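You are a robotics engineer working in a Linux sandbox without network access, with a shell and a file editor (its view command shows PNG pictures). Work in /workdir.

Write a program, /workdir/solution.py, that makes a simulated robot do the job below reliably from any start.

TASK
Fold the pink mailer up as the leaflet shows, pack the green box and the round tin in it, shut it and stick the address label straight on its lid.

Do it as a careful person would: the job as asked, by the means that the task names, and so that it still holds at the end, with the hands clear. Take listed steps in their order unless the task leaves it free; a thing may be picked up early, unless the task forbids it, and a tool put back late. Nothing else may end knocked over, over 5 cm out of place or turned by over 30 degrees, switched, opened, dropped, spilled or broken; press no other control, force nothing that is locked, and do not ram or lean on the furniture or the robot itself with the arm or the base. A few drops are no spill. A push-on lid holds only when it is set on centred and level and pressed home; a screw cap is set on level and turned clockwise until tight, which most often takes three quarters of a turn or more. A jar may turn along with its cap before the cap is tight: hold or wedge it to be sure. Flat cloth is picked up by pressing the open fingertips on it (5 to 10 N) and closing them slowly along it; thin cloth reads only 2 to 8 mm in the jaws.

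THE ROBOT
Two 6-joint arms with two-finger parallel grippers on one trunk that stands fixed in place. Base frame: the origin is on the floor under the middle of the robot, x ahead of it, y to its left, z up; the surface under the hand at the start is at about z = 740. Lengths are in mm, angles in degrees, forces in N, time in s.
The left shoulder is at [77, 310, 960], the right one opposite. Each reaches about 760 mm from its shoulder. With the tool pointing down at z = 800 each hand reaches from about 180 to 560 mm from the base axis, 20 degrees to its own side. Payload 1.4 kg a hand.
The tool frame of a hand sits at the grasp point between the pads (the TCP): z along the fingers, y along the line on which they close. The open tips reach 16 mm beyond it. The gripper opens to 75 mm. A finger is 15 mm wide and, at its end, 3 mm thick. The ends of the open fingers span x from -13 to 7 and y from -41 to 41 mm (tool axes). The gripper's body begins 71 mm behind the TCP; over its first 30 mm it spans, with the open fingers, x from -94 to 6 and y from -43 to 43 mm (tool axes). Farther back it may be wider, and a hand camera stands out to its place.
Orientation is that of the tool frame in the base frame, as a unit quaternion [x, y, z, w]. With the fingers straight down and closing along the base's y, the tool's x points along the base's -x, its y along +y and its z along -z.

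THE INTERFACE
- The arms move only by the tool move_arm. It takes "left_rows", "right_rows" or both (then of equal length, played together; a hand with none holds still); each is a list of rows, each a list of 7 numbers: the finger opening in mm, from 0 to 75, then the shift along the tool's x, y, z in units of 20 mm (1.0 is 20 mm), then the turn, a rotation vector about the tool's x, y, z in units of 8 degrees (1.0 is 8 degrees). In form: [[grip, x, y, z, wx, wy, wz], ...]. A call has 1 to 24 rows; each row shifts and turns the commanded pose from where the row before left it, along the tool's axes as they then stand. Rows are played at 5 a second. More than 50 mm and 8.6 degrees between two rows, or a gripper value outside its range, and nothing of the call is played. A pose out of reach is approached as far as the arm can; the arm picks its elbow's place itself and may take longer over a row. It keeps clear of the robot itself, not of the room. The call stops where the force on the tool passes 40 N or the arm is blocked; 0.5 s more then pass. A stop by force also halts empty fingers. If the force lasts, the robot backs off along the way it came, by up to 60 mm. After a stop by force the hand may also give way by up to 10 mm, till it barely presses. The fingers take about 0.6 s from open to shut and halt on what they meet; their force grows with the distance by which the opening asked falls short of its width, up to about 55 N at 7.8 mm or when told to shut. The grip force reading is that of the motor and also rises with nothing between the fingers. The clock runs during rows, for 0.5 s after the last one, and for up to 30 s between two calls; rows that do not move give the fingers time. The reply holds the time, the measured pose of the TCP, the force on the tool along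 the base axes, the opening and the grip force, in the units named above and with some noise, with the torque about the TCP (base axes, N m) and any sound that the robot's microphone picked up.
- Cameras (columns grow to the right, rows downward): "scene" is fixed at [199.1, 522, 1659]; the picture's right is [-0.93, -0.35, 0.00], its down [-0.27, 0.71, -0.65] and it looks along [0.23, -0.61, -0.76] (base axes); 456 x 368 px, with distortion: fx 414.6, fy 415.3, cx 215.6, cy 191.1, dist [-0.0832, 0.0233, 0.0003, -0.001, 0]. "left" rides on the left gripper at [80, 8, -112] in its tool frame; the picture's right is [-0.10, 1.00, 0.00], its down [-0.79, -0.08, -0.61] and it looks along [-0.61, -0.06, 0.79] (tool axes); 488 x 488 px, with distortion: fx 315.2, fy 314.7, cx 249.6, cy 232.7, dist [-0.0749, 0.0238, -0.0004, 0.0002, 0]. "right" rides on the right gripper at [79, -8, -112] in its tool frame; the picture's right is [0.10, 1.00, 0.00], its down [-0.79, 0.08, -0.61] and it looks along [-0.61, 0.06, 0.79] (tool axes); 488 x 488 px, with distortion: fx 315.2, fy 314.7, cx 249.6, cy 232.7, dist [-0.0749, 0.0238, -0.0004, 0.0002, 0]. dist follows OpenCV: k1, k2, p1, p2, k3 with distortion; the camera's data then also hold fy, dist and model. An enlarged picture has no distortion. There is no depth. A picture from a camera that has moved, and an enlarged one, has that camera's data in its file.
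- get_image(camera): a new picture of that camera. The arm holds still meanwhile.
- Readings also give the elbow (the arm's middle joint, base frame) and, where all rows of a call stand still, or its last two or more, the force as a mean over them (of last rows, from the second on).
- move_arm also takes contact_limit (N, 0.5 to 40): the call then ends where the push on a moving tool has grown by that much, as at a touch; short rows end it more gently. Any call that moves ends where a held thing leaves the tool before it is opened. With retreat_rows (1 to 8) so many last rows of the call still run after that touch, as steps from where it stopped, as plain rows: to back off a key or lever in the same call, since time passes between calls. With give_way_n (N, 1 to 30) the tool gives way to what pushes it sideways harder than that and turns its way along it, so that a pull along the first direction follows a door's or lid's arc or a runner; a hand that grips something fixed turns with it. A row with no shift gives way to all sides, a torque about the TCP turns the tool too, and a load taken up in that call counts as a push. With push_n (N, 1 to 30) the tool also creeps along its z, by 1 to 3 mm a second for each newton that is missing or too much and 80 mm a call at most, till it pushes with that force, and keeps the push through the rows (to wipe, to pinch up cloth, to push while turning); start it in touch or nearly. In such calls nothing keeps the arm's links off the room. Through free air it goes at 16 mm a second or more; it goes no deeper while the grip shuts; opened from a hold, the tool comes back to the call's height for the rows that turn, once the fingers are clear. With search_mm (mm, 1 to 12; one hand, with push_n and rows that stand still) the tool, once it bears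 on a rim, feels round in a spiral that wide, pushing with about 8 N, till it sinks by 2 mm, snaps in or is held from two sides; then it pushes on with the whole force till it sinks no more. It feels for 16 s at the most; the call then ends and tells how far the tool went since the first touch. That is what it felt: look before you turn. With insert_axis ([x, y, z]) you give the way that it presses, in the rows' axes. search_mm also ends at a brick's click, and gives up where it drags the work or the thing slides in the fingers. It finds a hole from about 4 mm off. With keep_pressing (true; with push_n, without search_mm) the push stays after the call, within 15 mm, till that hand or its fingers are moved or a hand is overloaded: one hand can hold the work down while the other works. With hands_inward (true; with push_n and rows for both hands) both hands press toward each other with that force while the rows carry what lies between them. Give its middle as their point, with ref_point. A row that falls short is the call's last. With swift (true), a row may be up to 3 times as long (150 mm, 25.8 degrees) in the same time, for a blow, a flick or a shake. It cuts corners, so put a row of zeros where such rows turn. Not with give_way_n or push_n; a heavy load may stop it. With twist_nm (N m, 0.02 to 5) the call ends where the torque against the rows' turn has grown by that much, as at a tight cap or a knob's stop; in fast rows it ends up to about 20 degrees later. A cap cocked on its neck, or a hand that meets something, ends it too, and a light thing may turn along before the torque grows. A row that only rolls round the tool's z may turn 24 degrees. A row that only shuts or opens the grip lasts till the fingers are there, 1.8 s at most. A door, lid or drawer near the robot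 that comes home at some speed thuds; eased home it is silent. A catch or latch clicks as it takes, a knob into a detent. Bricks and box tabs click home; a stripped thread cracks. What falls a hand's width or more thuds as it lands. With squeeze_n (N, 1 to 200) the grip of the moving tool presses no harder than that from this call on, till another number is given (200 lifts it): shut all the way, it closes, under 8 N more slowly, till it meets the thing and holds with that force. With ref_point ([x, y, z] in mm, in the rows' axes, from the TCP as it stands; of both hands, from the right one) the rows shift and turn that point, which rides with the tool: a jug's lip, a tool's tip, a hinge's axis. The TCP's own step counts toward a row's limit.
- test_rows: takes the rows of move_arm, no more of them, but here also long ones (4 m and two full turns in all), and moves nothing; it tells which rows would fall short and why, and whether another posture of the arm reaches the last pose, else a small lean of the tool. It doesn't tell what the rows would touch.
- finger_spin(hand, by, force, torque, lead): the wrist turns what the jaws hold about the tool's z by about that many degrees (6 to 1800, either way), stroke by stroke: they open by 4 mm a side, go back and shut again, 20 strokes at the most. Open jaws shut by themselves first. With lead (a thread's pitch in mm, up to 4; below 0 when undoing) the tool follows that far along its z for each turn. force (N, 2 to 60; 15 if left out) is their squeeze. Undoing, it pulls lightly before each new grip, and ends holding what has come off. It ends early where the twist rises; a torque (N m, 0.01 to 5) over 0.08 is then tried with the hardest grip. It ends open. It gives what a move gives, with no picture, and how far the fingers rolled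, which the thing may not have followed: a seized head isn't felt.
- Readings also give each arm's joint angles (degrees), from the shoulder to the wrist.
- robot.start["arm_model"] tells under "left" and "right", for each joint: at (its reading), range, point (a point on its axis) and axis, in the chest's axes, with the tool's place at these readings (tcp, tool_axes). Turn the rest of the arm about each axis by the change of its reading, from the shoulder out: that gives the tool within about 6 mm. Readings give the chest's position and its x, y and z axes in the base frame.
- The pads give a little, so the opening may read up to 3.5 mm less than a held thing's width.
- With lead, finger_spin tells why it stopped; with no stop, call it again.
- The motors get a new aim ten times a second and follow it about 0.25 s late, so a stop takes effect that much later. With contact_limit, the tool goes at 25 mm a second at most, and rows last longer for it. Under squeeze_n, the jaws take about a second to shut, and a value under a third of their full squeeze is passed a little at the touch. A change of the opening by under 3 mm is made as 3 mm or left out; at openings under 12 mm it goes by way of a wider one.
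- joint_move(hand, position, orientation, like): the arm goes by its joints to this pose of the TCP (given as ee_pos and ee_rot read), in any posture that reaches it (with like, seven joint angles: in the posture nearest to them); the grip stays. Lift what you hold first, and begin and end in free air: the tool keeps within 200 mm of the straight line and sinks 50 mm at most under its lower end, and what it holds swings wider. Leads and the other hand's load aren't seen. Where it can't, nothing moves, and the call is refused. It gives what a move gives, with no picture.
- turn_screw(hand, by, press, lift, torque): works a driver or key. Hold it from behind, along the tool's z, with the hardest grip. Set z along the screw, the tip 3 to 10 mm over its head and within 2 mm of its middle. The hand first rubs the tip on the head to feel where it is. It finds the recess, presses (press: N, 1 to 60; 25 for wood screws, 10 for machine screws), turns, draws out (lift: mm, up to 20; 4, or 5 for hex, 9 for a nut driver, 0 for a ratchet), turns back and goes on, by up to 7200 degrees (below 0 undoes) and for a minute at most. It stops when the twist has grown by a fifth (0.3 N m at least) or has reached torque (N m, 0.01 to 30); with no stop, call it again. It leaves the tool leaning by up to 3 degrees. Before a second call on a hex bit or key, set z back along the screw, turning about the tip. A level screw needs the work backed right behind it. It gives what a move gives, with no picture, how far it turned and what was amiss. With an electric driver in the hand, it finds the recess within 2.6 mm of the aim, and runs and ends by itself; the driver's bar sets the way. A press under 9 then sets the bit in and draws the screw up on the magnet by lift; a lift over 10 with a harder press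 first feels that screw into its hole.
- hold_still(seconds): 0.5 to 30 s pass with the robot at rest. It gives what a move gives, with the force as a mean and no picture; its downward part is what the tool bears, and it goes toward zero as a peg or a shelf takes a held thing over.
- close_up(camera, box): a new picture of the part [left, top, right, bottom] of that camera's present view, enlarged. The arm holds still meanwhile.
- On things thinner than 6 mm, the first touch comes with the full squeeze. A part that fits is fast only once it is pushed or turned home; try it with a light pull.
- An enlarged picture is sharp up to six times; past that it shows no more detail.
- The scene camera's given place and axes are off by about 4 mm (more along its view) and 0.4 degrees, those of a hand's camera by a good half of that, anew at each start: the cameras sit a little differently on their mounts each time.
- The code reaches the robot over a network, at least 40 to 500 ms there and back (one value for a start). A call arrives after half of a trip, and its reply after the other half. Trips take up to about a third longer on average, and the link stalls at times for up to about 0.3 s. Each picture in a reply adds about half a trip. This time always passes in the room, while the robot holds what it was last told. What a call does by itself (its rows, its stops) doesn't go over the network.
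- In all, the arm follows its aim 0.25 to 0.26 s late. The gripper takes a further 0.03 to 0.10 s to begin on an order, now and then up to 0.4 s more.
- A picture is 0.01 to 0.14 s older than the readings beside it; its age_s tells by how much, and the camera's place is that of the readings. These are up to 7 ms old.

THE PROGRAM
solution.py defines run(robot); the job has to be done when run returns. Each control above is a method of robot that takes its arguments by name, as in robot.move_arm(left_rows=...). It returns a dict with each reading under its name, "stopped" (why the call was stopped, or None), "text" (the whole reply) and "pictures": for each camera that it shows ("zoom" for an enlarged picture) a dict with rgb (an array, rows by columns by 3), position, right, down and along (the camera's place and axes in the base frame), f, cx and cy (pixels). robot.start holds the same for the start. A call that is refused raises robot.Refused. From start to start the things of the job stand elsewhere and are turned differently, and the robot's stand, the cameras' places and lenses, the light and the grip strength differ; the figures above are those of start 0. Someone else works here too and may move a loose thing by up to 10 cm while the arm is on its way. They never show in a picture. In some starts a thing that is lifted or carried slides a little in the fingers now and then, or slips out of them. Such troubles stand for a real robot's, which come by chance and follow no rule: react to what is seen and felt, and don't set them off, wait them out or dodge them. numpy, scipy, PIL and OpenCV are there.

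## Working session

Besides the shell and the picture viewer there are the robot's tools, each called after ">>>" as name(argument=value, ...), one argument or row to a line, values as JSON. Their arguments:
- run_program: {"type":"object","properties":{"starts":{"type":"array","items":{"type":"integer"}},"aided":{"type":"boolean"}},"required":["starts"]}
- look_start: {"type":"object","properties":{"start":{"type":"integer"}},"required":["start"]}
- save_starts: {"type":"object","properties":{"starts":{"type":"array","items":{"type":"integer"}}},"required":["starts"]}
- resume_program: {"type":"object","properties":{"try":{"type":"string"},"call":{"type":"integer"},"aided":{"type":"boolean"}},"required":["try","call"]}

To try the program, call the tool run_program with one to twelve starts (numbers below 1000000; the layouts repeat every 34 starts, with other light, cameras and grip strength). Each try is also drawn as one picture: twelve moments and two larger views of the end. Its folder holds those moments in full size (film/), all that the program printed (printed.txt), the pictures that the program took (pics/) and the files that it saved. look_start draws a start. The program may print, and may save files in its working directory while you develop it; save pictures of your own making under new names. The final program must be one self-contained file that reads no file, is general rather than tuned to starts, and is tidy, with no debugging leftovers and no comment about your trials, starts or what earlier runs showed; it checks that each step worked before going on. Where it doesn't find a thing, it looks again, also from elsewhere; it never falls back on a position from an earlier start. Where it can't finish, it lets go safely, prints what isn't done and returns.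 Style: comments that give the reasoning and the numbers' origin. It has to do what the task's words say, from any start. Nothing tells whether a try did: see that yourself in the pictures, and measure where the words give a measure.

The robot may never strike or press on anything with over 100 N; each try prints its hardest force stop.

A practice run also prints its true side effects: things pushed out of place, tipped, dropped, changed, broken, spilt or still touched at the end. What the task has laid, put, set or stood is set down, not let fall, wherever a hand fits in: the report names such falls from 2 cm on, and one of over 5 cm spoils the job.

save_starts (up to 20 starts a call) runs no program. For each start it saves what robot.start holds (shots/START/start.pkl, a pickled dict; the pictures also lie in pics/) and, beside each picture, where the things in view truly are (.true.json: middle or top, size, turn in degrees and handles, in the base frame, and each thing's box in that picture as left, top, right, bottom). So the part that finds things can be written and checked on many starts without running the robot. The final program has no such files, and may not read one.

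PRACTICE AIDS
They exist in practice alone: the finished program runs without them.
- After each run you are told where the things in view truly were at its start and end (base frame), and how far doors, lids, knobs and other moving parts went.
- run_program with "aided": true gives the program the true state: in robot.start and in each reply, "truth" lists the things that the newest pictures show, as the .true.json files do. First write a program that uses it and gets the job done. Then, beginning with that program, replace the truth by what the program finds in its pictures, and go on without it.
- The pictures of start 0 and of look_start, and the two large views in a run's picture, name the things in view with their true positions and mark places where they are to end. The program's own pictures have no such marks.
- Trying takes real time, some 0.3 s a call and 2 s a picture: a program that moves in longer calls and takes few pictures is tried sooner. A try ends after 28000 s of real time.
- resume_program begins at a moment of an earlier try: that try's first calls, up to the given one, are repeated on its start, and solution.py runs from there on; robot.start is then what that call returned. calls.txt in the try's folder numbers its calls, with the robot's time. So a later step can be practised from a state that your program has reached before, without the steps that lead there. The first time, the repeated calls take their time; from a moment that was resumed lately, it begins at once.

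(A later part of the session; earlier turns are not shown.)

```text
truly, parts that move: pink mailer right front ear turns from 90 (shut) to 0 (open) degrees: -0 at the start, -18.7 to 152.7 on the way, 89.5 at the end; pink mailer left back ear turns from 90 (shut) to 0 (open) degrees: 0 at the start, -1.5 to 153.6 on the way, 89.5 at the end; pink mailer right outer wall turns from 90 (shut) to 0 (open) degrees: -0 at the start, -6 to 91.6 on the way, 89.6 at the end; pink mailer left outer wall turns from 90 (shut) to 0 (open) degrees: -0 at the start, -0.5 to 90.4 on the way, 89.6 at the end; pink mailer left wall top turns from 90 (shut) to 0 (open) degrees: 0 at the start, 0 to 99.1 on the way, 83 at the end; pink mailer right wall top turns from 90 (shut) to 0 (open) degrees: 0 at the start, -0.5 to 93.1 on the way, 81.9 at the end; pink mailer front wall turns from 90 (shut) to 0 (open) degrees: 0 at the start, 0 to 143.2 on the way, 89.4 at the end; pink mailer left inner wall turns from 90 (shut) to 0 (open) degrees: 0 at the start, -2.1 to 107.7 on the way, 96.2 at the end

start 321: the program ran to its end; ended at 776 s after 453 calls; force stops 0; side effects: none; picture: runs/106_start321/film.png
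truly, at the start (base frame, mm): pink mailer middle [292.0, 85.0, 741.0], turned -99.0 degrees; green box middle [476.0, 333.0, 749.0], turned 50.0 degrees; pink mailer inside top [296.0, 84.0, 743.0], turned -99.0 degrees; round tin middle [327.0, 390.0, 748.0], turned 110.0 degrees; address label middle [400.0, -173.0, 815.0], turned -104.0 degrees; pink mailer left inner wall middle [321.0, 264.0, 741.0], turned to 0.0 degrees (shut 90.0, open 0.0); pink mailer left wall top middle [316.0, 233.0, 741.0], turned to 0.0 degrees (shut 90.0, open 0.0); pink mailer right outer wall middle [274.0, -31.0, 741.0], turned to -0.0 degrees (shut 90.0, open 0.0); pink mailer right wall top middle [268.0, -63.0, 741.0], turned to 0.0 degrees (shut 90.0, open 0.0); pink mailer right front ear middle [194.0, -10.0, 741.0], turned to -0.0 degrees (shut 90.0, open 0.0); pink mailer left outer wall middle [311.0, 201.0, 741.0], turned to -0.0 degrees (shut 90.0, open 0.0); pink mailer right back ear middle [356.0, -36.0, 741.0], turned to 0.0 degrees (shut 90.0, open 0.0); pink mailer right inner wall middle [263.0, -95.0, 741.0], turned to 0.0 degrees (shut 90.0, open 0.0); pink mailer front wall middle [211.0, 98.0, 741.0], turned to 0.0 degrees (shut 90.0, open 0.0); pink mailer back wall middle [374.0, 71.0, 741.0], turned to -0.0 degrees (shut 90.0, open 0.0); pink mailer left back ear middle [390.0, 179.0, 741.0], turned to 0.0 degrees (shut 90.0, open 0.0)
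truly, at the end (base frame, mm): address label middle [364.0, 33.0, 799.0], turned -98.0 degrees; pink mailer left wall top middle [375.0, 120.0, 800.0], turned to 80.5 degrees (shut 90.0, open 0.0); pink mailer right wall top middle [349.0, -48.0, 800.0], turned to 84.5 degrees (shut 90.0, open 0.0); label feeder middle [441.0, -183.0, 777.0], turned -104.0 degrees; pink mailer right outer wall middle [348.0, -51.0, 771.0], turned to 89.5 degrees (shut 90.0, open 0.0); pink mailer left lid wing middle [374.0, 112.0, 776.0], turned to 89.9 degrees (shut 90.0, open 0.0); pink mailer left outer wall middle [375.0, 124.0, 771.0], turned to 89.6 degrees (shut 90.0, open 0.0); pink mailer left inner wall middle [374.0, 117.0, 772.0], turned to 98.7 degrees (shut 90.0, open 0.0); pink mailer right inner wall middle [349.0, -44.0, 772.0], turned to 94.8 degrees (shut 90.0, open 0.0); pink mailer right lid wing middle [351.0, -40.0, 776.0], turned to 89.6 degrees (shut 90.0, open 0.0); pink mailer lid middle [362.0, 36.0, 797.0], turned to 91.4 degrees (shut 90.0, open 0.0); pink mailer front wall middle [308.0, 45.0, 770.0], turned to 89.3 degrees (shut 90.0, open 0.0); pink mailer tuck flap middle [311.0, 44.0, 769.0], turned to 88.1 degrees (shut 90.0, open 0.0); pink mailer back wall middle [415.0, 28.0, 771.0], turned to 91.1 degrees (shut 90.0, open 0.0); mailer leaflet middle [667.0, 121.0, 873.0], turned -86.0 degrees; yellow bead middle [304.0, -560.0, 749.0], turned 90.0 degrees
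truly, parts that move: pink mailer left inner wall turns from 90 (shut) to 0 (open) degrees: 0 at the start, -2.1 to 111.9 on the way, 98.7 at the end; pink mailer left wall top turns from 90 (shut) to 0 (open) degrees: 0 at the start, -0.4 to 98.8 on the way, 80.5 at the end; pink mailer right outer wall turns from 90 (shut) to 0 (open) degrees: -0 at the start, -0 to 90.8 on the way, 89.5 at the end; pink mailer right wall top turns from 90 (shut) to 0 (open) degrees: 0 at the start, 0 to 98.8 on the way, 84.5 at the end; pink mailer right front ear turns from 90 (shut) to 0 (open) degrees: -0 at the start, -23.4 to 156.6 on the way, 89.5 at the end; pink mailer left outer wall turns from 90 (shut) to 0 (open) degrees: -0 at the start, -2.8 to 90.6 on the way, 89.6 at the end; pink mailer right back ear turns from 90 (shut) to 0 (open) degrees: 0 at the start, -1 to 140.7 on the way, 89.5 at the end; pink mailer right inner wall turns from 90 (shut) to 0 (open) degrees: 0 at the start, -4.5 to 106.9 on the way, 94.8 at the end

start 325: the program ran to its end; ended at 897 s after 493 calls; force stops 0; side effects: none; picture: runs/106_start325/film.png
truly, at the start (base frame, mm): pink mailer middle [223.0, 42.0, 741.0], turned -68.0 degrees; green box middle [405.0, 283.0, 749.0], turned 177.0 degrees; pink mailer inside top [227.0, 43.0, 743.0], turned -68.0 degrees; round tin middle [439.0, 359.0, 748.0], turned 42.0 degrees; address label middle [433.0, -193.0, 815.0], turned -108.0 degrees; pink mailer right outer wall middle [267.0, -67.0, 741.0], turned to -0.0 degrees (shut 90.0, open 0.0); pink mailer right wall top middle [279.0, -97.0, 741.0], turned to 0.0 degrees (shut 90.0, open 0.0); pink mailer right back ear middle [339.0, -29.0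, 741.0], turned to 0.0 degrees (shut 90.0, open 0.0); pink mailer right inner wall middle [290.0, -127.0, 741.0], turned to 0.0 degrees (shut 90.0, open 0.0); pink mailer right front ear middle [187.0, -89.0, 741.0], turned to -0.0 degrees (shut 90.0, open 0.0); pink mailer back wall middle [301.0, 73.0, 741.0], turned to -0.0 degrees (shut 90.0, open 0.0); pink mailer front wall middle [147.0, 12.0, 741.0], turned to 0.0 degrees (shut 90.0, open 0.0); pink mailer right lid wing middle [413.0, 11.0, 741.0], turned to 0.0 degrees (shut 90.0, open 0.0); pink mailer left lid wing middle [341.0, 194.0, 741.0], turned to 0.0 degrees (shut 90.0, open 0.0); pink mailer left back ear middle [259.0, 173.0, 741.0], turned to 0.0 degrees (shut 90.0, open 0.0); pink mailer lid middle [376.0, 102.0, 741.0], turned to -0.0 degrees (shut 90.0, open 0.0)
truly, at the end (base frame, mm): address label middle [377.0, 28.0, 799.0], turned -105.0 degrees; pink mailer left wall top middle [403.0, 109.0, 800.0], turned to 81.0 degrees (shut 90.0, open 0.0); pink mailer right wall top middle [358.0, -56.0, 800.0], turned to 80.5 degrees (shut 90.0, open 0.0); pink mailer left lid wing middle [402.0, 101.0, 776.0], turned to 89.5 degrees (shut 90.0, open 0.0); pink mailer left outer wall middle [404.0, 112.0, 771.0], turned to 89.6 degrees (shut 90.0, open 0.0); pink mailer left inner wall middle [402.0, 105.0, 772.0], turned to 98.2 degrees (shut 90.0, open 0.0); pink mailer right outer wall middle [357.0, -59.0, 771.0], turned to 89.6 degrees (shut 90.0, open 0.0); pink mailer right inner wall middle [359.0, -52.0, 772.0], turned to 98.7 degrees (shut 90.0, open 0.0); pink mailer lid middle [381.0, 26.0, 797.0], turned to 91.5 degrees (shut 90.0, open 0.0); pink mailer right lid wing middle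 [361.0, -48.0, 776.0], turned to 90.2 degrees (shut 90.0, open 0.0); label feeder middle [474.0, -207.0, 777.0], turned -108.0 degrees; pink mailer front wall middle [328.0, 41.0, 770.0], turned to 89.4 degrees (shut 90.0, open 0.0); pink mailer tuck flap middle [331.0, 40.0, 769.0], turned to 88.0 degrees (shut 90.0, open 0.0); pink mailer back wall middle [432.0, 12.0, 771.0], turned to 91.0 degrees (shut 90.0, open 0.0); mailer leaflet middle [691.0, 66.0, 873.0], turned -86.0 degrees; earth block middle [380.0, 458.0, 760.0], turned -90.0 degrees
truly, parts that move: pink mailer right outer wall turns from 90 (shut) to 0 (open) degrees: -0 at the start, -3 to 92 on the way, 89.6 at the end; pink mailer right wall top turns from 90 (shut) to 0 (open) degrees: 0 at the start, -0.8 to 94.9 on the way, 80.5 at the end; pink mailer right back ear turns from 90 (shut) to 0 (open) degrees: 0 at the start, -6.4 to 166.3 on the way, 89.5 at the end; pink mailer right inner wall turns from 90 (shut) to 0 (open) degrees: 0 at the start, -3.4 to 110.2 on the way, 98.7 at the end; pink mailer right front ear turns from 90 (shut) to 0 (open) degrees: -0 at the start, -19.3 to 150.7 on the way, 89.5 at the end; pink mailer back wall turns from 90 (shut) to 0 (open) degrees: -0 at the start, -0 to 91.3 on the way, 91 at the end; pink mailer front wall turns from 90 (shut) to 0 (open) degrees: 0 at the start, 0 to 143.3 on the way, 89.4 at the end; pink mailer right lid wing turns from 90 (shut) to 0 (open) degrees: 0 at the start, -0.9 to 155.3 on the way, 90.2 at the end
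folding the left ears in: the front wall is not in the jaws
folding the left ears in: the front wall is not in the jaws

start 333: the program ran to its end; ended at 430 s after 260 calls; force stops 0; side effects: none; picture: runs/106_start333/film.png
truly, at the start (base frame, mm): pink mailer middle [245.0, 32.0, 741.0], turned -70.0 degrees; green box middle [495.0, 322.0, 749.0], turned -170.0 degrees; pink mailer inside top [248.0, 33.0, 743.0], turned -70.0 degrees; round tin middle [565.0, 203.0, 748.0], turned -26.0 degrees; address label middle [394.0, -195.0, 815.0], turned -90.0 degrees; pink mailer right outer wall middle [285.0, -79.0, 741.0], turned to -0.0 degrees (shut 90.0, open 0.0); pink mailer right wall top middle [296.0, -109.0, 741.0], turned to 0.0 degrees (shut 90.0, open 0.0); pink mailer right back ear middle [359.0, -42.0, 741.0], turned to 0.0 degrees (shut 90.0, open 0.0); pink mailer right inner wall middle [307.0, -139.0, 741.0], turned to 0.0 degrees (shut 90.0, open 0.0); label feeder middle [437.0, -196.0, 777.0], turned -90.0 degrees; pink mailer left lid wing middle [366.0, 181.0, 741.0], turned to 0.0 degrees (shut 90.0, open 0.0); pink mailer right front ear middle [206.0, -99.0, 741.0], turned to -0.0 degrees (shut 90.0, open 0.0); pink mailer left back ear middle [284.0, 162.0, 741.0], turned to 0.0 degrees (shut 90.0, open 0.0); pink mailer right lid wing middle [433.0, -3.0, 741.0], turned to 0.0 degrees (shut 90.0, open 0.0); pink mailer back wall middle [323.0, 60.0, 741.0], turned to -0.0 degrees (shut 90.0, open 0.0); pink mailer front wall middle [167.0, 3.0, 741.0], turned to 0.0 degrees (shut 90.0, open 0.0)
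truly, at the end (base frame, mm): pink mailer middle [340.0, 166.0, 741.0], turned -74.0 degrees; green box middle [500.0, 322.0, 749.0], turned -171.0 degrees; pink mailer inside top [343.0, 167.0, 743.0], turned -74.0 degrees; round tin middle [565.0, 203.0, 748.0], turned -26.0 degrees; address label middle [394.0, -195.0, 815.0], turned -90.0 degrees; pink mailer right inner wall middle [382.0, 19.0, 808.0], turned to 14.2 degrees (shut 90.0, open 0.0); pink mailer right wall top middle [377.0, 35.0, 781.0], turned to 6.6 degrees (shut 90.0, open 0.0); pink mailer left lid wing middle [375.0, 267.0, 854.0], turned to 60.5 degrees (shut 90.0, open 0.0); pink mailer right lid wing middle [443.0, 93.0, 850.0], turned to 0.9 degrees (shut 90.0, open 0.0); pink mailer right front ear middle [331.0, 75.0, 771.0], turned to 91.2 degrees (shut 90.0, open 0.0); pink mailer right outer wall middle [370.0, 59.0, 760.0], turned to 39.1 degrees (shut 90.0, open 0.0); pink mailer right back ear middle [400.0, 91.0, 774.0], turned to 81.9 degrees (shut 90.0, open 0.0); pink mailer tuck flap middle [433.0, 192.0, 925.0], turned to 1.1 degrees (shut 90.0, open 0.0); label feeder middle [437.0, -196.0, 777.0], turned -90.0 degrees; pink mailer left front ear middle [284.0, 240.0, 771.0], turned to 86.1 degrees (shut 90.0, open 0.0); pink mailer left back ear middle [353.0, 254.0, 774.0], turned to 97.9 degrees (shut 90.0, open 0.0)
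truly, parts that move: pink mailer right outer wall turns from 90 (shut) to 0 (open) degrees: -0 at the start, -7.2 to 90.5 on the way, 39.1 at the end; pink mailer right wall top turns from 90 (shut) to 0 (open) degrees: 0 at the start, -0.4 to 6.9 on the way, 6.6 at the end; pink mailer right back ear turns from 90 (shut) to 0 (open) degrees: 0 at the start, -8.1 to 141.2 on the way, 81.9 at the end; pink mailer right inner wall turns from 90 (shut) to 0 (open) degrees: 0 at the start, -2.4 to 14.7 on the way, 14.2 at the end; pink mailer left lid wing turns from 90 (shut) to 0 (open) degrees: 0 at the start, 0 to 97.6 on the way, 60.5 at the end; pink mailer right front ear turns from 90 (shut) to 0 (open) degrees: -0 at the start, -17.5 to 155.5 on the way, 91.2 at the end; pink mailer left back ear turns from 90 (shut) to 0 (open) degrees: 0 at the start, -1.4 to 167 on the way, 97.9 at the end; pink mailer right lid wing turns from 90 (shut) to 0 (open) degrees: 0 at the start, 0 to 1 on the way, 0.9 at the end
rolling the right wall: the lid is not in the jaws
rolling the right wall: the lid is not in the jaws
rolling the right wall: the lid is not in the jaws
FAILED rolling the right wall

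start 336: the program ran to its end; ended at 687 s after 448 calls; force stops 1, the hardest at 52 N; side effects: none; picture: runs/106_start336/film.png
truly, at the start (base frame, mm): pink mailer middle [350.0, -115.0, 741.0], turned -75.0 degrees; green box middle [278.0, 175.0, 749.0], turned -81.0 degrees; pink mailer inside top [354.0, -114.0, 743.0], turned -75.0 degrees; round tin middle [413.0, 131.0, 748.0], turned -110.0 degrees; address label middle [469.0, -290.0, 815.0], turned -118.0 degrees; pink mailer right front ear middle [299.0, -240.0, 741.0], turned to -0.0 degrees (shut 90.0, open 0.0); pink mailer right outer wall middle [380.0, -228.0, 741.0], turned to -0.0 degrees (shut 90.0, open 0.0); pink mailer left inner wall middle [305.0, 61.0, 741.0], turned to 0.0 degrees (shut 90.0, open 0.0); pink mailer right wall top middle [388.0, -260.0, 741.0], turned to 0.0 degrees (shut 90.0, open 0.0); pink mailer left wall top middle [313.0, 30.0, 741.0], turned to 0.0 degrees (shut 90.0, open 0.0); pink mailer right inner wall middle [396.0, -290.0, 741.0], turned to 0.0 degrees (shut 90.0, open 0.0); pink mailer front wall middle [270.0, -136.0, 741.0], turned to 0.0 degrees (shut 90.0, open 0.0); pink mailer left outer wall middle [321.0, -1.0, 741.0], turned to -0.0 degrees (shut 90.0, open 0.0); pink mailer right back ear middle [457.0, -199.0, 741.0], turned to 0.0 degrees (shut 90.0, open 0.0); pink mailer left back ear middle [402.0, 11.0, 741.0], turned to 0.0 degrees (shut 90.0, open 0.0); pink mailer left front ear middle [244.0, -30.0, 741.0], turned to -0.0 degrees (shut 90.0, open 0.0)
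truly, at the end (base frame, mm): pink mailer middle [332.0, -19.0, 741.0], turned -52.0 degrees; green box middle [358.0, -1.0, 752.0], turned 128.0 degrees; pink mailer inside top [336.0, -17.0, 743.0], turned -52.0 degrees; round tin middle [464.0, 219.0, 749.0], turned -111.0 degrees; address label middle [469.0, -290.0, 814.0], turned -118.0 degrees; pink mailer left lid wing middle [318.0, 93.0, 853.0], turned to -12.0 degrees (shut 90.0, open 0.0); pink mailer tuck flap middle [374.0, 13.0, 930.0], turned to -1.0 degrees (shut 90.0, open 0.0); pink mailer lid middle [374.0, 13.0, 852.0], turned to -0.4 degrees (shut 90.0, open 0.0); pink mailer left wall top middle [280.0, 48.0, 800.0], turned to 81.9 degrees (shut 90.0, open 0.0); pink mailer right front ear middle [360.0, -105.0, 769.0], turned to 89.5 degrees (shut 90.0, open 0.0); pink mailer right wall top middle [385.0, -86.0, 800.0], turned to 81.0 degrees (shut 90.0, open 0.0); pink mailer left outer wall middle [278.0, 51.0, 771.0], turned to 89.6 degrees (shut 90.0, open 0.0); pink mailer left inner wall middle [283.0, 45.0, 772.0], turned to 97.4 degrees (shut 90.0, open 0.0); label feeder middle [507.0, -310.0, 777.0], turned -118.0 degrees; pink mailer right lid wing middle [434.0, -65.0, 853.0], turned to 0.5 degrees (shut 90.0, open 0.0); pink mailer right outer wall middle [387.0, -89.0, 771.0], turned to 89.6 degrees (shut 90.0, open 0.0)
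truly, parts that move: pink mailer right front ear turns from 90 (shut) to 0 (open) degrees: -0 at the start, -16 to 154.3 on the way, 89.5 at the end; pink mailer right outer wall turns from 90 (shut) to 0 (open) degrees: -0 at the start, -7.7 to 92 on the way, 89.6 at the end; pink mailer left inner wall turns from 90 (shut) to 0 (open) degrees: 0 at the start, -2 to 111.4 on the way, 97.4 at the end; pink mailer right wall top turns from 90 (shut) to 0 (open) degrees: 0 at the start, -0.7 to 95.4 on the way, 81 at the end; pink mailer left wall top turns from 90 (shut) to 0 (open) degrees: 0 at the start, -0.5 to 99.1 on the way, 81.9 at the end; pink mailer right inner wall turns from 90 (shut) to 0 (open) degrees: 0 at the start, -3.9 to 109.9 on the way, 98.2 at the end; pink mailer front wall turns from 90 (shut) to 0 (open) degrees: 0 at the start, 0 to 142.2 on the way, 89.4 at the end; pink mailer left outer wall turns from 90 (shut) to 0 (open) degrees: -0 at the start, -0.1 to 90.5 on the way, 89.6 at the end
packing the green box: stopped in row 5 (left hand): the force on the tool passed its limit at 52 N (the readings are from after the stop); the commanded pose is now the measured one
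packing the green box: the green box does not show in the mailer
packing the green box: the green box is nowhere to be seen
FAILED packing the green box

start 339: the program ran to its end; ended at 538 s after 292 calls; force stops 0; side effects: none; picture: runs/106_start339/film.png
truly, at the start (base frame, mm): pink mailer middle [314.0, 82.0, 741.0], turned -76.0 degrees; green box middle [545.0, 356.0, 749.0], turned 40.0 degrees; pink mailer inside top [318.0, 83.0, 743.0], turned -76.0 degrees; round tin middle [432.0, 307.0, 748.0], turned 48.0 degrees; address label middle [468.0, -134.0, 815.0], turned -117.0 degrees; pink mailer right front ear middle [261.0, -43.0, 741.0], turned to -0.0 degrees (shut 90.0, open 0.0); pink mailer left back ear middle [368.0, 207.0, 741.0], turned to 0.0 degrees (shut 90.0, open 0.0); pink mailer right outer wall middle [343.0, -32.0, 741.0], turned to -0.0 degrees (shut 90.0, open 0.0); pink mailer right wall top middle [350.0, -63.0, 741.0], turned to 0.0 degrees (shut 90.0, open 0.0); pink mailer left lid wing middle [451.0, 217.0, 741.0], turned to 0.0 degrees (shut 90.0, open 0.0); pink mailer right inner wall middle [358.0, -94.0, 741.0], turned to 0.0 degrees (shut 90.0, open 0.0); pink mailer left inner wall middle [271.0, 259.0, 741.0], turned to 0.0 degrees (shut 90.0, open 0.0); pink mailer left wall top middle [278.0, 228.0, 741.0], turned to 0.0 degrees (shut 90.0, open 0.0); pink mailer front wall middle [234.0, 63.0, 741.0], turned to 0.0 degrees (shut 90.0, open 0.0); pink mailer left outer wall middle [286.0, 196.0, 741.0], turned to -0.0 degrees (shut 90.0, open 0.0); pink mailer right back ear middle [420.0, -3.0, 741.0], turned to 0.0 degrees (shut 90.0, open 0.0)
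truly, at the end (base frame, mm): pink mailer middle [350.0, 108.0, 741.0], turned -85.0 degrees; green box middle [545.0, 356.0, 749.0], turned 40.0 degrees; pink mailer inside top [354.0, 108.0, 743.0], turned -85.0 degrees; round tin middle [432.0, 307.0, 748.0], turned 48.0 degrees; address label middle [468.0, -134.0, 815.0], turned -117.0 degrees; pink mailer left lid wing middle [420.0, 213.0, 850.0], turned to 1.3 degrees (shut 90.0, open 0.0); pink mailer tuck flap middle [447.0, 117.0, 925.0], turned to 1.4 degrees (shut 90.0, open 0.0); pink mailer lid middle [430.0, 115.0, 849.0], turned to 0.9 degrees (shut 90.0, open 0.0); pink mailer left back ear middle [380.0, 194.0, 774.0], turned to 95.1 degrees (shut 90.0, open 0.0); pink mailer back wall middle [411.0, 114.0, 770.0], turned to 75.9 degrees (shut 90.0, open 0.0); pink mailer left front ear middle [309.0, 189.0, 772.0], turned to 92.0 degrees (shut 90.0, open 0.0); pink mailer left outer wall middle [339.0, 225.0, 742.0], turned to 0.4 degrees (shut 90.0, open 0.0); pink mailer left wall top middle [336.0, 257.0, 742.0], turned to -0.5 degrees (shut 90.0, open 0.0); pink mailer left inner wall middle [333.0, 289.0, 742.0], turned to 0.5 degrees (shut 90.0, open 0.0); pink mailer front wall middle [293.0, 103.0, 770.0], turned to 83.6 degrees (shut 90.0, open 0.0); pink mailer right lid wing middle [421.0, 25.0, 853.0], turned to 54.7 degrees (shut 90.0, open 0.0)
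truly, parts that move: pink mailer right front ear turns from 90 (shut) to 0 (open) degrees: -0 at the start, -13.6 to 152.2 on the way, 89.9 at the end; pink mailer left back ear turns from 90 (shut) to 0 (open) degrees: 0 at the start, -10.6 to 161.4 on the way, 95.1 at the end; pink mailer right outer wall turns from 90 (shut) to 0 (open) degrees: -0 at the start, -0.3 to 94.9 on the way, 51.7 at the end; pink mailer right wall top turns from 90 (shut) to 0 (open) degrees: 0 at the start, -2.7 to 7 on the way, -0.7 at the end; pink mailer left lid wing turns from 90 (shut) to 0 (open) degrees: 0 at the start, -0.3 to 5.7 on the way, 1.3 at the end; pink mailer right inner wall turns from 90 (shut) to 0 (open) degrees: 0 at the start, -4.1 to 20.3 on the way, 6.7 at the end; pink mailer left inner wall turns from 90 (shut) to 0 (open) degrees: 0 at the start, 0 to 6.4 on the way, 0.5 at the end; pink mailer left wall top turns from 90 (shut) to 0 (open) degrees: 0 at the start, -0.7 to 4 on the way, -0.5 at the end
FAILED rolling the right wall

start 311: the program ran to its end; ended at 414 s after 251 calls; force stops 0; side effects: none; picture: runs/106_start311/film.png
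truly, at the start (base frame, mm): pink mailer middle [338.0, -79.0, 741.0], turned -88.0 degrees; green box middle [502.0, 187.0, 749.0], turned -137.0 degrees; pink mailer inside top [342.0, -79.0, 743.0], turned -88.0 degrees; round tin middle [325.0, 218.0, 748.0], turned -100.0 degrees; address label middle [443.0, -295.0, 815.0], turned -103.0 degrees; pink mailer left inner wall middle [331.0, 102.0, 741.0], turned to 0.0 degrees (shut 90.0, open 0.0); pink mailer left wall top middle [332.0, 70.0, 741.0], turned to 0.0 degrees (shut 90.0, open 0.0); pink mailer left outer wall middle [333.0, 38.0, 741.0], turned to -0.0 degrees (shut 90.0, open 0.0); pink mailer right outer wall middle [342.0, -197.0, 741.0], turned to -0.0 degrees (shut 90.0, open 0.0); pink mailer right wall top middle [343.0, -229.0, 741.0], turned to 0.0 degrees (shut 90.0, open 0.0); pink mailer left front ear middle [252.0, 26.0, 741.0], turned to -0.0 degrees (shut 90.0, open 0.0); pink mailer right inner wall middle [344.0, -261.0, 741.0], turned to 0.0 degrees (shut 90.0, open 0.0); pink mailer right front ear middle [260.0, -191.0, 741.0], turned to -0.0 degrees (shut 90.0, open 0.0); pink mailer left back ear middle [415.0, 32.0, 741.0], turned to 0.0 degrees (shut 90.0, open 0.0); pink mailer right back ear middle [423.0, -185.0, 741.0], turned to 0.0 degrees (shut 90.0, open 0.0); label feeder middle [485.0, -305.0, 777.0], turned -103.0 degrees
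truly, at the end (base frame, mm): pink mailer middle [400.0, 63.0, 741.0], turned -109.0 degrees; green box middle [538.0, 295.0, 749.0], turned -135.0 degrees; pink mailer inside top [404.0, 62.0, 743.0], turned -109.0 degrees; round tin middle [325.0, 218.0, 748.0], turned -100.0 degrees; address label middle [443.0, -296.0, 815.0], turned -103.0 degrees; pink mailer right inner wall middle [349.0, -89.0, 775.0], turned to 1.3 degrees (shut 90.0, open 0.0); pink mailer right wall top middle [353.0, -77.0, 746.0], turned to 64.7 degrees (shut 90.0, open 0.0); pink mailer tuck flap middle [510.0, 26.0, 919.0], turned to 0.1 degrees (shut 90.0, open 0.0); pink mailer right lid wing middle [455.0, -59.0, 846.0], turned to -1.4 degrees (shut 90.0, open 0.0); pink mailer left front ear middle [395.0, 153.0, 772.0], turned to 92.7 degrees (shut 90.0, open 0.0); pink mailer front wall middle [345.0, 82.0, 770.0], turned to 83.4 degrees (shut 90.0, open 0.0); pink mailer left lid wing middle [514.0, 128.0, 847.0], turned to 7.5 degrees (shut 90.0, open 0.0); label feeder middle [485.0, -306.0, 777.0], turned -103.0 degrees; pink mailer lid middle [485.0, 35.0, 846.0], turned to -0.7 degrees (shut 90.0, open 0.0); pink mailer right front ear middle [310.0, -21.0, 769.0], turned to -1.5 degrees (shut 90.0, open 0.0); pink mailer right outer wall middle [362.0, -48.0, 742.0], turned to 0.9 degrees (shut 90.0, open 0.0)
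truly, parts that move: pink mailer left inner wall turns from 90 (shut) to 0 (open) degrees: 0 at the start, 0 to 0.1 on the way, 0.1 at the end; pink mailer left wall top turns from 90 (shut) to 0 (open) degrees: 0 at the start, 0 to 0.1 on the way, 0.1 at the end; pink mailer left outer wall turns from 90 (shut) to 0 (open) degrees: -0 at the start, -0.5 to 1.1 on the way, 0.1 at the end; pink mailer right outer wall turns from 90 (shut) to 0 (open) degrees: -0 at the start, -7.5 to 6.9 on the way, 0.9 at the end; pink mailer right wall top turns from 90 (shut) to 0 (open) degrees: 0 at the start, -0.2 to 112.2 on the way, 64.7 at the end; pink mailer left front ear turns from 90 (shut) to 0 (open) degrees: -0 at the start, -11.6 to 158.2 on the way, 92.7 at the end; pink mailer right inner wall turns from 90 (shut) to 0 (open) degrees: 0 at the start, 0 to 10.8 on the way, 1.3 at the end; pink mailer right front ear turns from 90 (shut) to 0 (open) degrees: -0 at the start, -11.6 to 2.1 on the way, -1.5 at the end
bending the right flap: the side flap is not in the jaws
bending the right flap: the front wall is not in the jaws
bending the right flap: the side flap is not in the jaws
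FAILED bending the right flap

start 306: the program ran to its end; ended at 447 s after 290 calls; force stops 0; side effects: none; picture: runs/106_start306/film.png
truly, at the start (base frame, mm): pink mailer middle [363.0, -50.0, 741.0], turned -71.0 degrees; green box middle [606.0, 183.0, 749.0], turned -89.0 degrees; pink mailer inside top [367.0, -48.0, 743.0], turned -71.0 degrees; round tin middle [441.0, 180.0, 748.0], turned 122.0 degrees; address label middle [565.0, -369.0, 815.0], turned -96.0 degrees; green plug middle [315.0, 511.0, 747.0], turned -12.0 degrees; green plug middle [355.0, 511.0, 747.0], turned -9.0 degrees; green lead middle [335.0, 378.0, 743.0]; blue plug middle [395.0, 501.0, 747.0], turned -174.0 degrees; blue lead middle [415.0, 378.0, 743.0]; pink mailer front wall middle [285.0, -77.0, 741.0], turned to 0.0 degrees (shut 90.0, open 0.0); blue plug middle [435.0, 501.0, 747.0], turned -150.0 degrees; pink mailer right front ear middle [321.0, -179.0, 741.0], turned to -0.0 degrees (shut 90.0, open 0.0); pink mailer left front ear middle [250.0, 26.0, 741.0], turned to -0.0 degrees (shut 90.0, open 0.0); pink mailer right outer wall middle [401.0, -161.0, 741.0], turned to -0.0 degrees (shut 90.0, open 0.0); pink mailer right wall top middle [412.0, -191.0, 741.0], turned to 0.0 degrees (shut 90.0, open 0.0)
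truly, at the end (base frame, mm): pink mailer middle [382.0, -51.0, 741.0], turned -78.0 degrees; green box middle [606.0, 183.0, 749.0], turned -89.0 degrees; pink mailer inside top [386.0, -50.0, 743.0], turned -78.0 degrees; round tin middle [441.0, 180.0, 748.0], turned 122.0 degrees; address label middle [565.0, -369.0, 815.0], turned -96.0 degrees; pink mailer left lid wing middle [427.0, 60.0, 852.0], turned to -0.4 degrees (shut 90.0, open 0.0); pink mailer tuck flap middle [454.0, -35.0, 929.0], turned to 0.8 degrees (shut 90.0, open 0.0); pink mailer lid middle [447.0, -36.0, 851.0], turned to 2.1 degrees (shut 90.0, open 0.0); pink mailer left back ear middle [398.0, 37.0, 772.0], turned to 96.6 degrees (shut 90.0, open 0.0); pink mailer left front ear middle [331.0, 25.0, 772.0], turned to 90.6 degrees (shut 90.0, open 0.0); pink mailer left outer wall middle [357.0, 64.0, 742.0], turned to 0.4 degrees (shut 90.0, open 0.0); pink mailer left wall top middle [350.0, 96.0, 742.0], turned to 1.0 degrees (shut 90.0, open 0.0); pink mailer back wall middle [438.0, -38.0, 770.0], turned to 82.3 degrees (shut 90.0, open 0.0); pink mailer left inner wall middle [343.0, 127.0, 743.0], turned to 1.1 degrees (shut 90.0, open 0.0); pink mailer front wall middle [326.0, -63.0, 770.0], turned to 83.8 degrees (shut 90.0, open 0.0); pink mailer right inner wall middle [403.0, -148.0, 807.0], turned to 52.4 degrees (shut 90.0, open 0.0)
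truly, parts that move: pink mailer front wall turns from 90 (shut) to 0 (open) degrees: 0 at the start, 0 to 141 on the way, 83.8 at the end; pink mailer right front ear turns from 90 (shut) to 0 (open) degrees: -0 at the start, -12.9 to 152.7 on the way, 88.4 at the end; pink mailer left front ear turns from 90 (shut) to 0 (open) degrees: -0 at the start, -12.9 to 155 on the way, 90.6 at the end; pink mailer right outer wall turns from 90 (shut) to 0 (open) degrees: -0 at the start, -0.6 to 92.2 on the way, 50.3 at the end; pink mailer right wall top turns from 90 (shut) to 0 (open) degrees: 0 at the start, 0 to 87.4 on the way, 46.9 at the end; pink mailer right inner wall turns from 90 (shut) to 0 (open) degrees: 0 at the start, -2.5 to 91.3 on the way, 52.4 at the end; pink mailer left inner wall turns from 90 (shut) to 0 (open) degrees: 0 at the start, 0 to 2.4 on the way, 1.1 at the end; pink mailer left wall top turns from 90 (shut) to 0 (open) degrees: 0 at the start, -0.5 to 1.6 on the way, 1 at the end
FAILED rolling the right wall

start 310: the program ran to its end; ended at 644 s after 411 calls; force stops 0; side effects: none; picture: runs/106_start310/film.png
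truly, at the start (base frame, mm): pink mailer middle [359.0, -36.0, 741.0], turned -99.0 degrees; green box middle [570.0, 184.0, 749.0], turned -32.0 degrees; pink mailer inside top [363.0, -37.0, 743.0], turned -99.0 degrees; round tin middle [362.0, 266.0, 748.0], turned 51.0 degrees; address label middle [499.0, -314.0, 815.0], turned -103.0 degrees; pink mailer right outer wall middle [341.0, -152.0, 741.0], turned to -0.0 degrees (shut 90.0, open 0.0); pink mailer right wall top middle [336.0, -184.0, 741.0], turned to 0.0 degrees (shut 90.0, open 0.0); pink mailer right inner wall middle [332.0, -216.0, 741.0], turned to 0.0 degrees (shut 90.0, open 0.0); pink mailer right back ear middle [423.0, -156.0, 741.0], turned to 0.0 degrees (shut 90.0, open 0.0); pink mailer right front ear middle [262.0, -131.0, 741.0], turned to -0.0 degrees (shut 90.0, open 0.0); pink mailer left front ear middle [294.0, 84.0, 741.0], turned to -0.0 degrees (shut 90.0, open 0.0); pink mailer back wall middle [441.0, -49.0, 741.0], turned to -0.0 degrees (shut 90.0, open 0.0); pink mailer left inner wall middle [386.0, 144.0, 741.0], turned to 0.0 degrees (shut 90.0, open 0.0); pink mailer right lid wing middle [507.0, -158.0, 741.0], turned to 0.0 degrees (shut 90.0, open 0.0); pink mailer left wall top middle [381.0, 112.0, 741.0], turned to 0.0 degrees (shut 90.0, open 0.0); pink mailer left outer wall middle [376.0, 80.0, 741.0], turned to -0.0 degrees (shut 90.0, open 0.0)
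truly, at the end (base frame, mm): address label middle [386.0, -38.0, 799.0], turned -96.0 degrees; pink mailer left wall top middle [399.0, 48.0, 800.0], turned to 82.2 degrees (shut 90.0, open 0.0); pink mailer right wall top middle [381.0, -122.0, 800.0], turned to 79.6 degrees (shut 90.0, open 0.0); pink mailer left lid wing middle [399.0, 39.0, 776.0], turned to 90.1 degrees (shut 90.0, open 0.0); pink mailer left outer wall middle [399.0, 51.0, 771.0], turned to 89.6 degrees (shut 90.0, open 0.0); pink mailer left inner wall middle [399.0, 44.0, 772.0], turned to 97.1 degrees (shut 90.0, open 0.0); pink mailer right outer wall middle [380.0, -125.0, 771.0], turned to 89.6 degrees (shut 90.0, open 0.0); pink mailer right inner wall middle [381.0, -118.0, 772.0], turned to 99.5 degrees (shut 90.0, open 0.0); pink mailer lid middle [390.0, -37.0, 797.0], turned to 91.4 degrees (shut 90.0, open 0.0); pink mailer front wall middle [336.0, -31.0, 770.0], turned to 89.3 degrees (shut 90.0, open 0.0); pink mailer tuck flap middle [339.0, -31.0, 769.0], turned to 88.1 degrees (shut 90.0, open 0.0); label feeder middle [541.0, -324.0, 777.0], turned -103.0 degrees; pink mailer back wall middle [443.0, -43.0, 771.0], turned to 91.1 degrees (shut 90.0, open 0.0); earth block middle [480.0, 358.0, 760.0], turned -90.0 degrees; blue lead middle [365.0, 428.0, 743.0]; green lead middle [285.0, 428.0, 743.0]
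truly, parts that move: pink mailer right outer wall turns from 90 (shut) to 0 (open) degrees: -0 at the start, -3.3 to 91.9 on the way, 89.6 at the end; pink mailer right wall top turns from 90 (shut) to 0 (open) degrees: 0 at the start, -0.5 to 90.9 on the way, 79.6 at the end; pink mailer right inner wall turns from 90 (shut) to 0 (open) degrees: 0 at the start, -2.1 to 111.7 on the way, 99.5 at the end; pink mailer right back ear turns from 90 (shut) to 0 (open) degrees: 0 at the start, -10.6 to 149.8 on the way, 89.5 at the end; pink mailer right front ear turns from 90 (shut) to 0 (open) degrees: -0 at the start, -15.8 to 157.1 on the way, 89.5 at the end; pink mailer left front ear turns from 90 (shut) to 0 (open) degrees: -0 at the start, -15.8 to 151.7 on the way, 89.5 at the end; pink mailer back wall turns from 90 (shut) to 0 (open) degrees: -0 at the start, -0 to 91.3 on the way, 91.1 at the end; pink mailer left inner wall turns from 90 (shut) to 0 (open) degrees: 0 at the start, -2.2 to 105.4 on the way, 97.1 at the end

start 312: the program ran to its end; ended at 602 s after 355 calls; force stops 0; side effects: none; picture: runs/106_start312/film.png
truly, at the start (base frame, mm): pink mailer middle [361.0, 15.0, 741.0], turned -102.0 degrees; green box middle [520.0, 198.0, 749.0], turned -87.0 degrees; pink mailer inside top [365.0, 15.0, 743.0], turned -102.0 degrees; round tin middle [606.0, 348.0, 748.0], turned -98.0 degrees; address label middle [531.0, -266.0, 815.0], turned -78.0 degrees; pink mailer right front ear middle [258.0, -74.0, 741.0], turned to -0.0 degrees (shut 90.0, open 0.0); pink mailer right outer wall middle [336.0, -100.0, 741.0], turned to -0.0 degrees (shut 90.0, open 0.0); pink mailer front wall middle [280.0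, 32.0, 741.0], turned to 0.0 degrees (shut 90.0, open 0.0); pink mailer right wall top middle [330.0, -131.0, 741.0], turned to 0.0 degrees (shut 90.0, open 0.0); pink mailer right inner wall middle [323.0, -162.0, 741.0], turned to 0.0 degrees (shut 90.0, open 0.0); pink mailer right back ear middle [418.0, -108.0, 741.0], turned to 0.0 degrees (shut 90.0, open 0.0); pink mailer left front ear middle [303.0, 138.0, 741.0], turned to -0.0 degrees (shut 90.0, open 0.0); pink mailer back wall middle [442.0, -2.0, 741.0], turned to -0.0 degrees (shut 90.0, open 0.0); pink mailer left outer wall middle [385.0, 130.0, 741.0], turned to -0.0 degrees (shut 90.0, open 0.0); pink mailer left wall top middle [391.0, 162.0, 741.0], turned to 0.0 degrees (shut 90.0, open 0.0); pink mailer left inner wall middle [398.0, 193.0, 741.0], turned to 0.0 degrees (shut 90.0, open 0.0)
truly, at the end (base frame, mm): pink mailer middle [361.0, -20.0, 741.0], turned -81.0 degrees; green box middle [521.0, 200.0, 749.0], turned -86.0 degrees; pink mailer inside top [365.0, -20.0, 743.0], turned -81.0 degrees; round tin middle [606.0, 348.0, 748.0], turned -98.0 degrees; address label middle [531.0, -266.0, 815.0], turned -78.0 degrees; pink mailer left lid wing middle [410.0, 87.0, 852.0], turned to 8.6 degrees (shut 90.0, open 0.0); pink mailer tuck flap middle [438.0, -8.0, 928.0], turned to -0.8 degrees (shut 90.0, open 0.0); pink mailer lid middle [428.0, -10.0, 851.0], turned to 1.3 degrees (shut 90.0, open 0.0); pink mailer left back ear middle [382.0, 65.0, 772.0], turned to 98.6 degrees (shut 90.0, open 0.0); pink mailer left front ear middle [313.0, 58.0, 772.0], turned to 88.8 degrees (shut 90.0, open 0.0); pink mailer left outer wall middle [342.0, 96.0, 742.0], turned to 0.4 degrees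 (shut 90.0, open 0.0); pink mailer left wall top middle [337.0, 128.0, 742.0], turned to -0.1 degrees (shut 90.0, open 0.0); pink mailer back wall middle [418.0, -11.0, 770.0], turned to 82.0 degrees (shut 90.0, open 0.0); pink mailer left inner wall middle [332.0, 159.0, 742.0], turned to -0.0 degrees (shut 90.0, open 0.0); pink mailer right inner wall middle [376.0, -117.0, 804.0], turned to 70.9 degrees (shut 90.0, open 0.0); pink mailer front wall middle [303.0, -30.0, 770.0], turned to 81.1 degrees (shut 90.0, open 0.0)
truly, parts that move: pink mailer right front ear turns from 90 (shut) to 0 (open) degrees: -0 at the start, -3.6 to 152 on the way, 88.5 at the end; pink mailer right outer wall turns from 90 (shut) to 0 (open) degrees: -0 at the start, -1.8 to 93.4 on the way, 51.4 at the end; pink mailer front wall turns from 90 (shut) to 0 (open) degrees: 0 at the start, 0 to 136.5 on the way, 81.1 at the end; pink mailer right wall top turns from 90 (shut) to 0 (open) degrees: 0 at the start, -0.5 to 70.8 on the way, 37 at the end; pink mailer right inner wall turns from 90 (shut) to 0 (open) degrees: 0 at the start, -3.2 to 119.2 on the way, 70.9 at the end; pink mailer right back ear turns from 90 (shut) to 0 (open) degrees: 0 at the start, -11.2 to 166.8 on the way, 89.5 at the end; pink mailer left front ear turns from 90 (shut) to 0 (open) degrees: -0 at the start, -3.6 to 149.7 on the way, 88.8 at the end; pink mailer back wall turns from 90 (shut) to 0 (open) degrees: -0 at the start, -0 to 88 on the way, 82 at the end
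FAILED rolling the right wall
```

```bash
cd /workdir; ls; ls src; wc -l src/*; cat tmp/lg.sh; cat tmp/vs.py
```

```text
__pycache__
dev
dry.sh
last.sh
mk.sh
old
pics
runs
shots
solution.py
src
start0
tmp
a_core.py
b_shape.py
c_model.py
d_see.py
e_hands.py
f_calibrate.py
g_bench.py
h_ways.py
i_worker.py
j_planner.py
k_job.py
z_dev.py
   215 src/a_core.py
    79 src/b_shape.py
   144 src/c_model.py
   212 src/d_see.py
   164 src/e_hands.py
    27 src/f_calibrate.py
   121 src/g_bench.py
   182 src/h_ways.py
   170 src/i_worker.py
   109 src/j_planner.py
   760 src/k_job.py
   204 src/z_dev.py
  2387 total
#!/bin/bash
# usage: lg.sh run fromRegex toRegex
cd /workdir; for d in runs/$1; do echo "== $d"; sed -n "/${2:-SURVEY}/,/${3:-ZZZZ}/p" $d/log.txt | grep -av 'travel/travel\|SURVEY' | sed -E 's/^(#[0-9]+) [0-9.]+ [a-z_]+\//\1 /; s/^(#[0-9]+) [0-9.]+ /\1 /; s/ \?[A-Za-z,]*//; s/([0-9])\.([] ])/\1\2/g; s/ [LR][a-z]*=-?[0-2] / /g; s/ [LR][a-z]*=-?[0-2] / /g; s/ [LR][a-z]*=-?[0-2]$//; s/ +/ /g; s/\[ /[/g; s/-0([] ])/0\1/g; s/the right //; s/\(the readings.*//' | cut -c1-${W:-150}; done
import sys,glob,cv2,numpy as np
exec(open('/workdir/tmp/load.py').read())
r,size,cols=sys.argv[1],int(sys.argv[2]),int(sys.argv[3]); pat=sys.argv[4] if len(sys.argv)>4 else 'v*.jpg'
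ims=[]
for f in sorted(glob.glob(f'/workdir/runs/{r}/{pat}')):
    im=cv2.imread(f); ims.append(label(cv2.resize(im,(size,size*im.shape[0]//im.shape[1]),interpolation=cv2.INTER_AREA),f.split('/')[-2][9:]+' '+f.split('/')[-1][1:-4]))
sheet(ims,cols)
```

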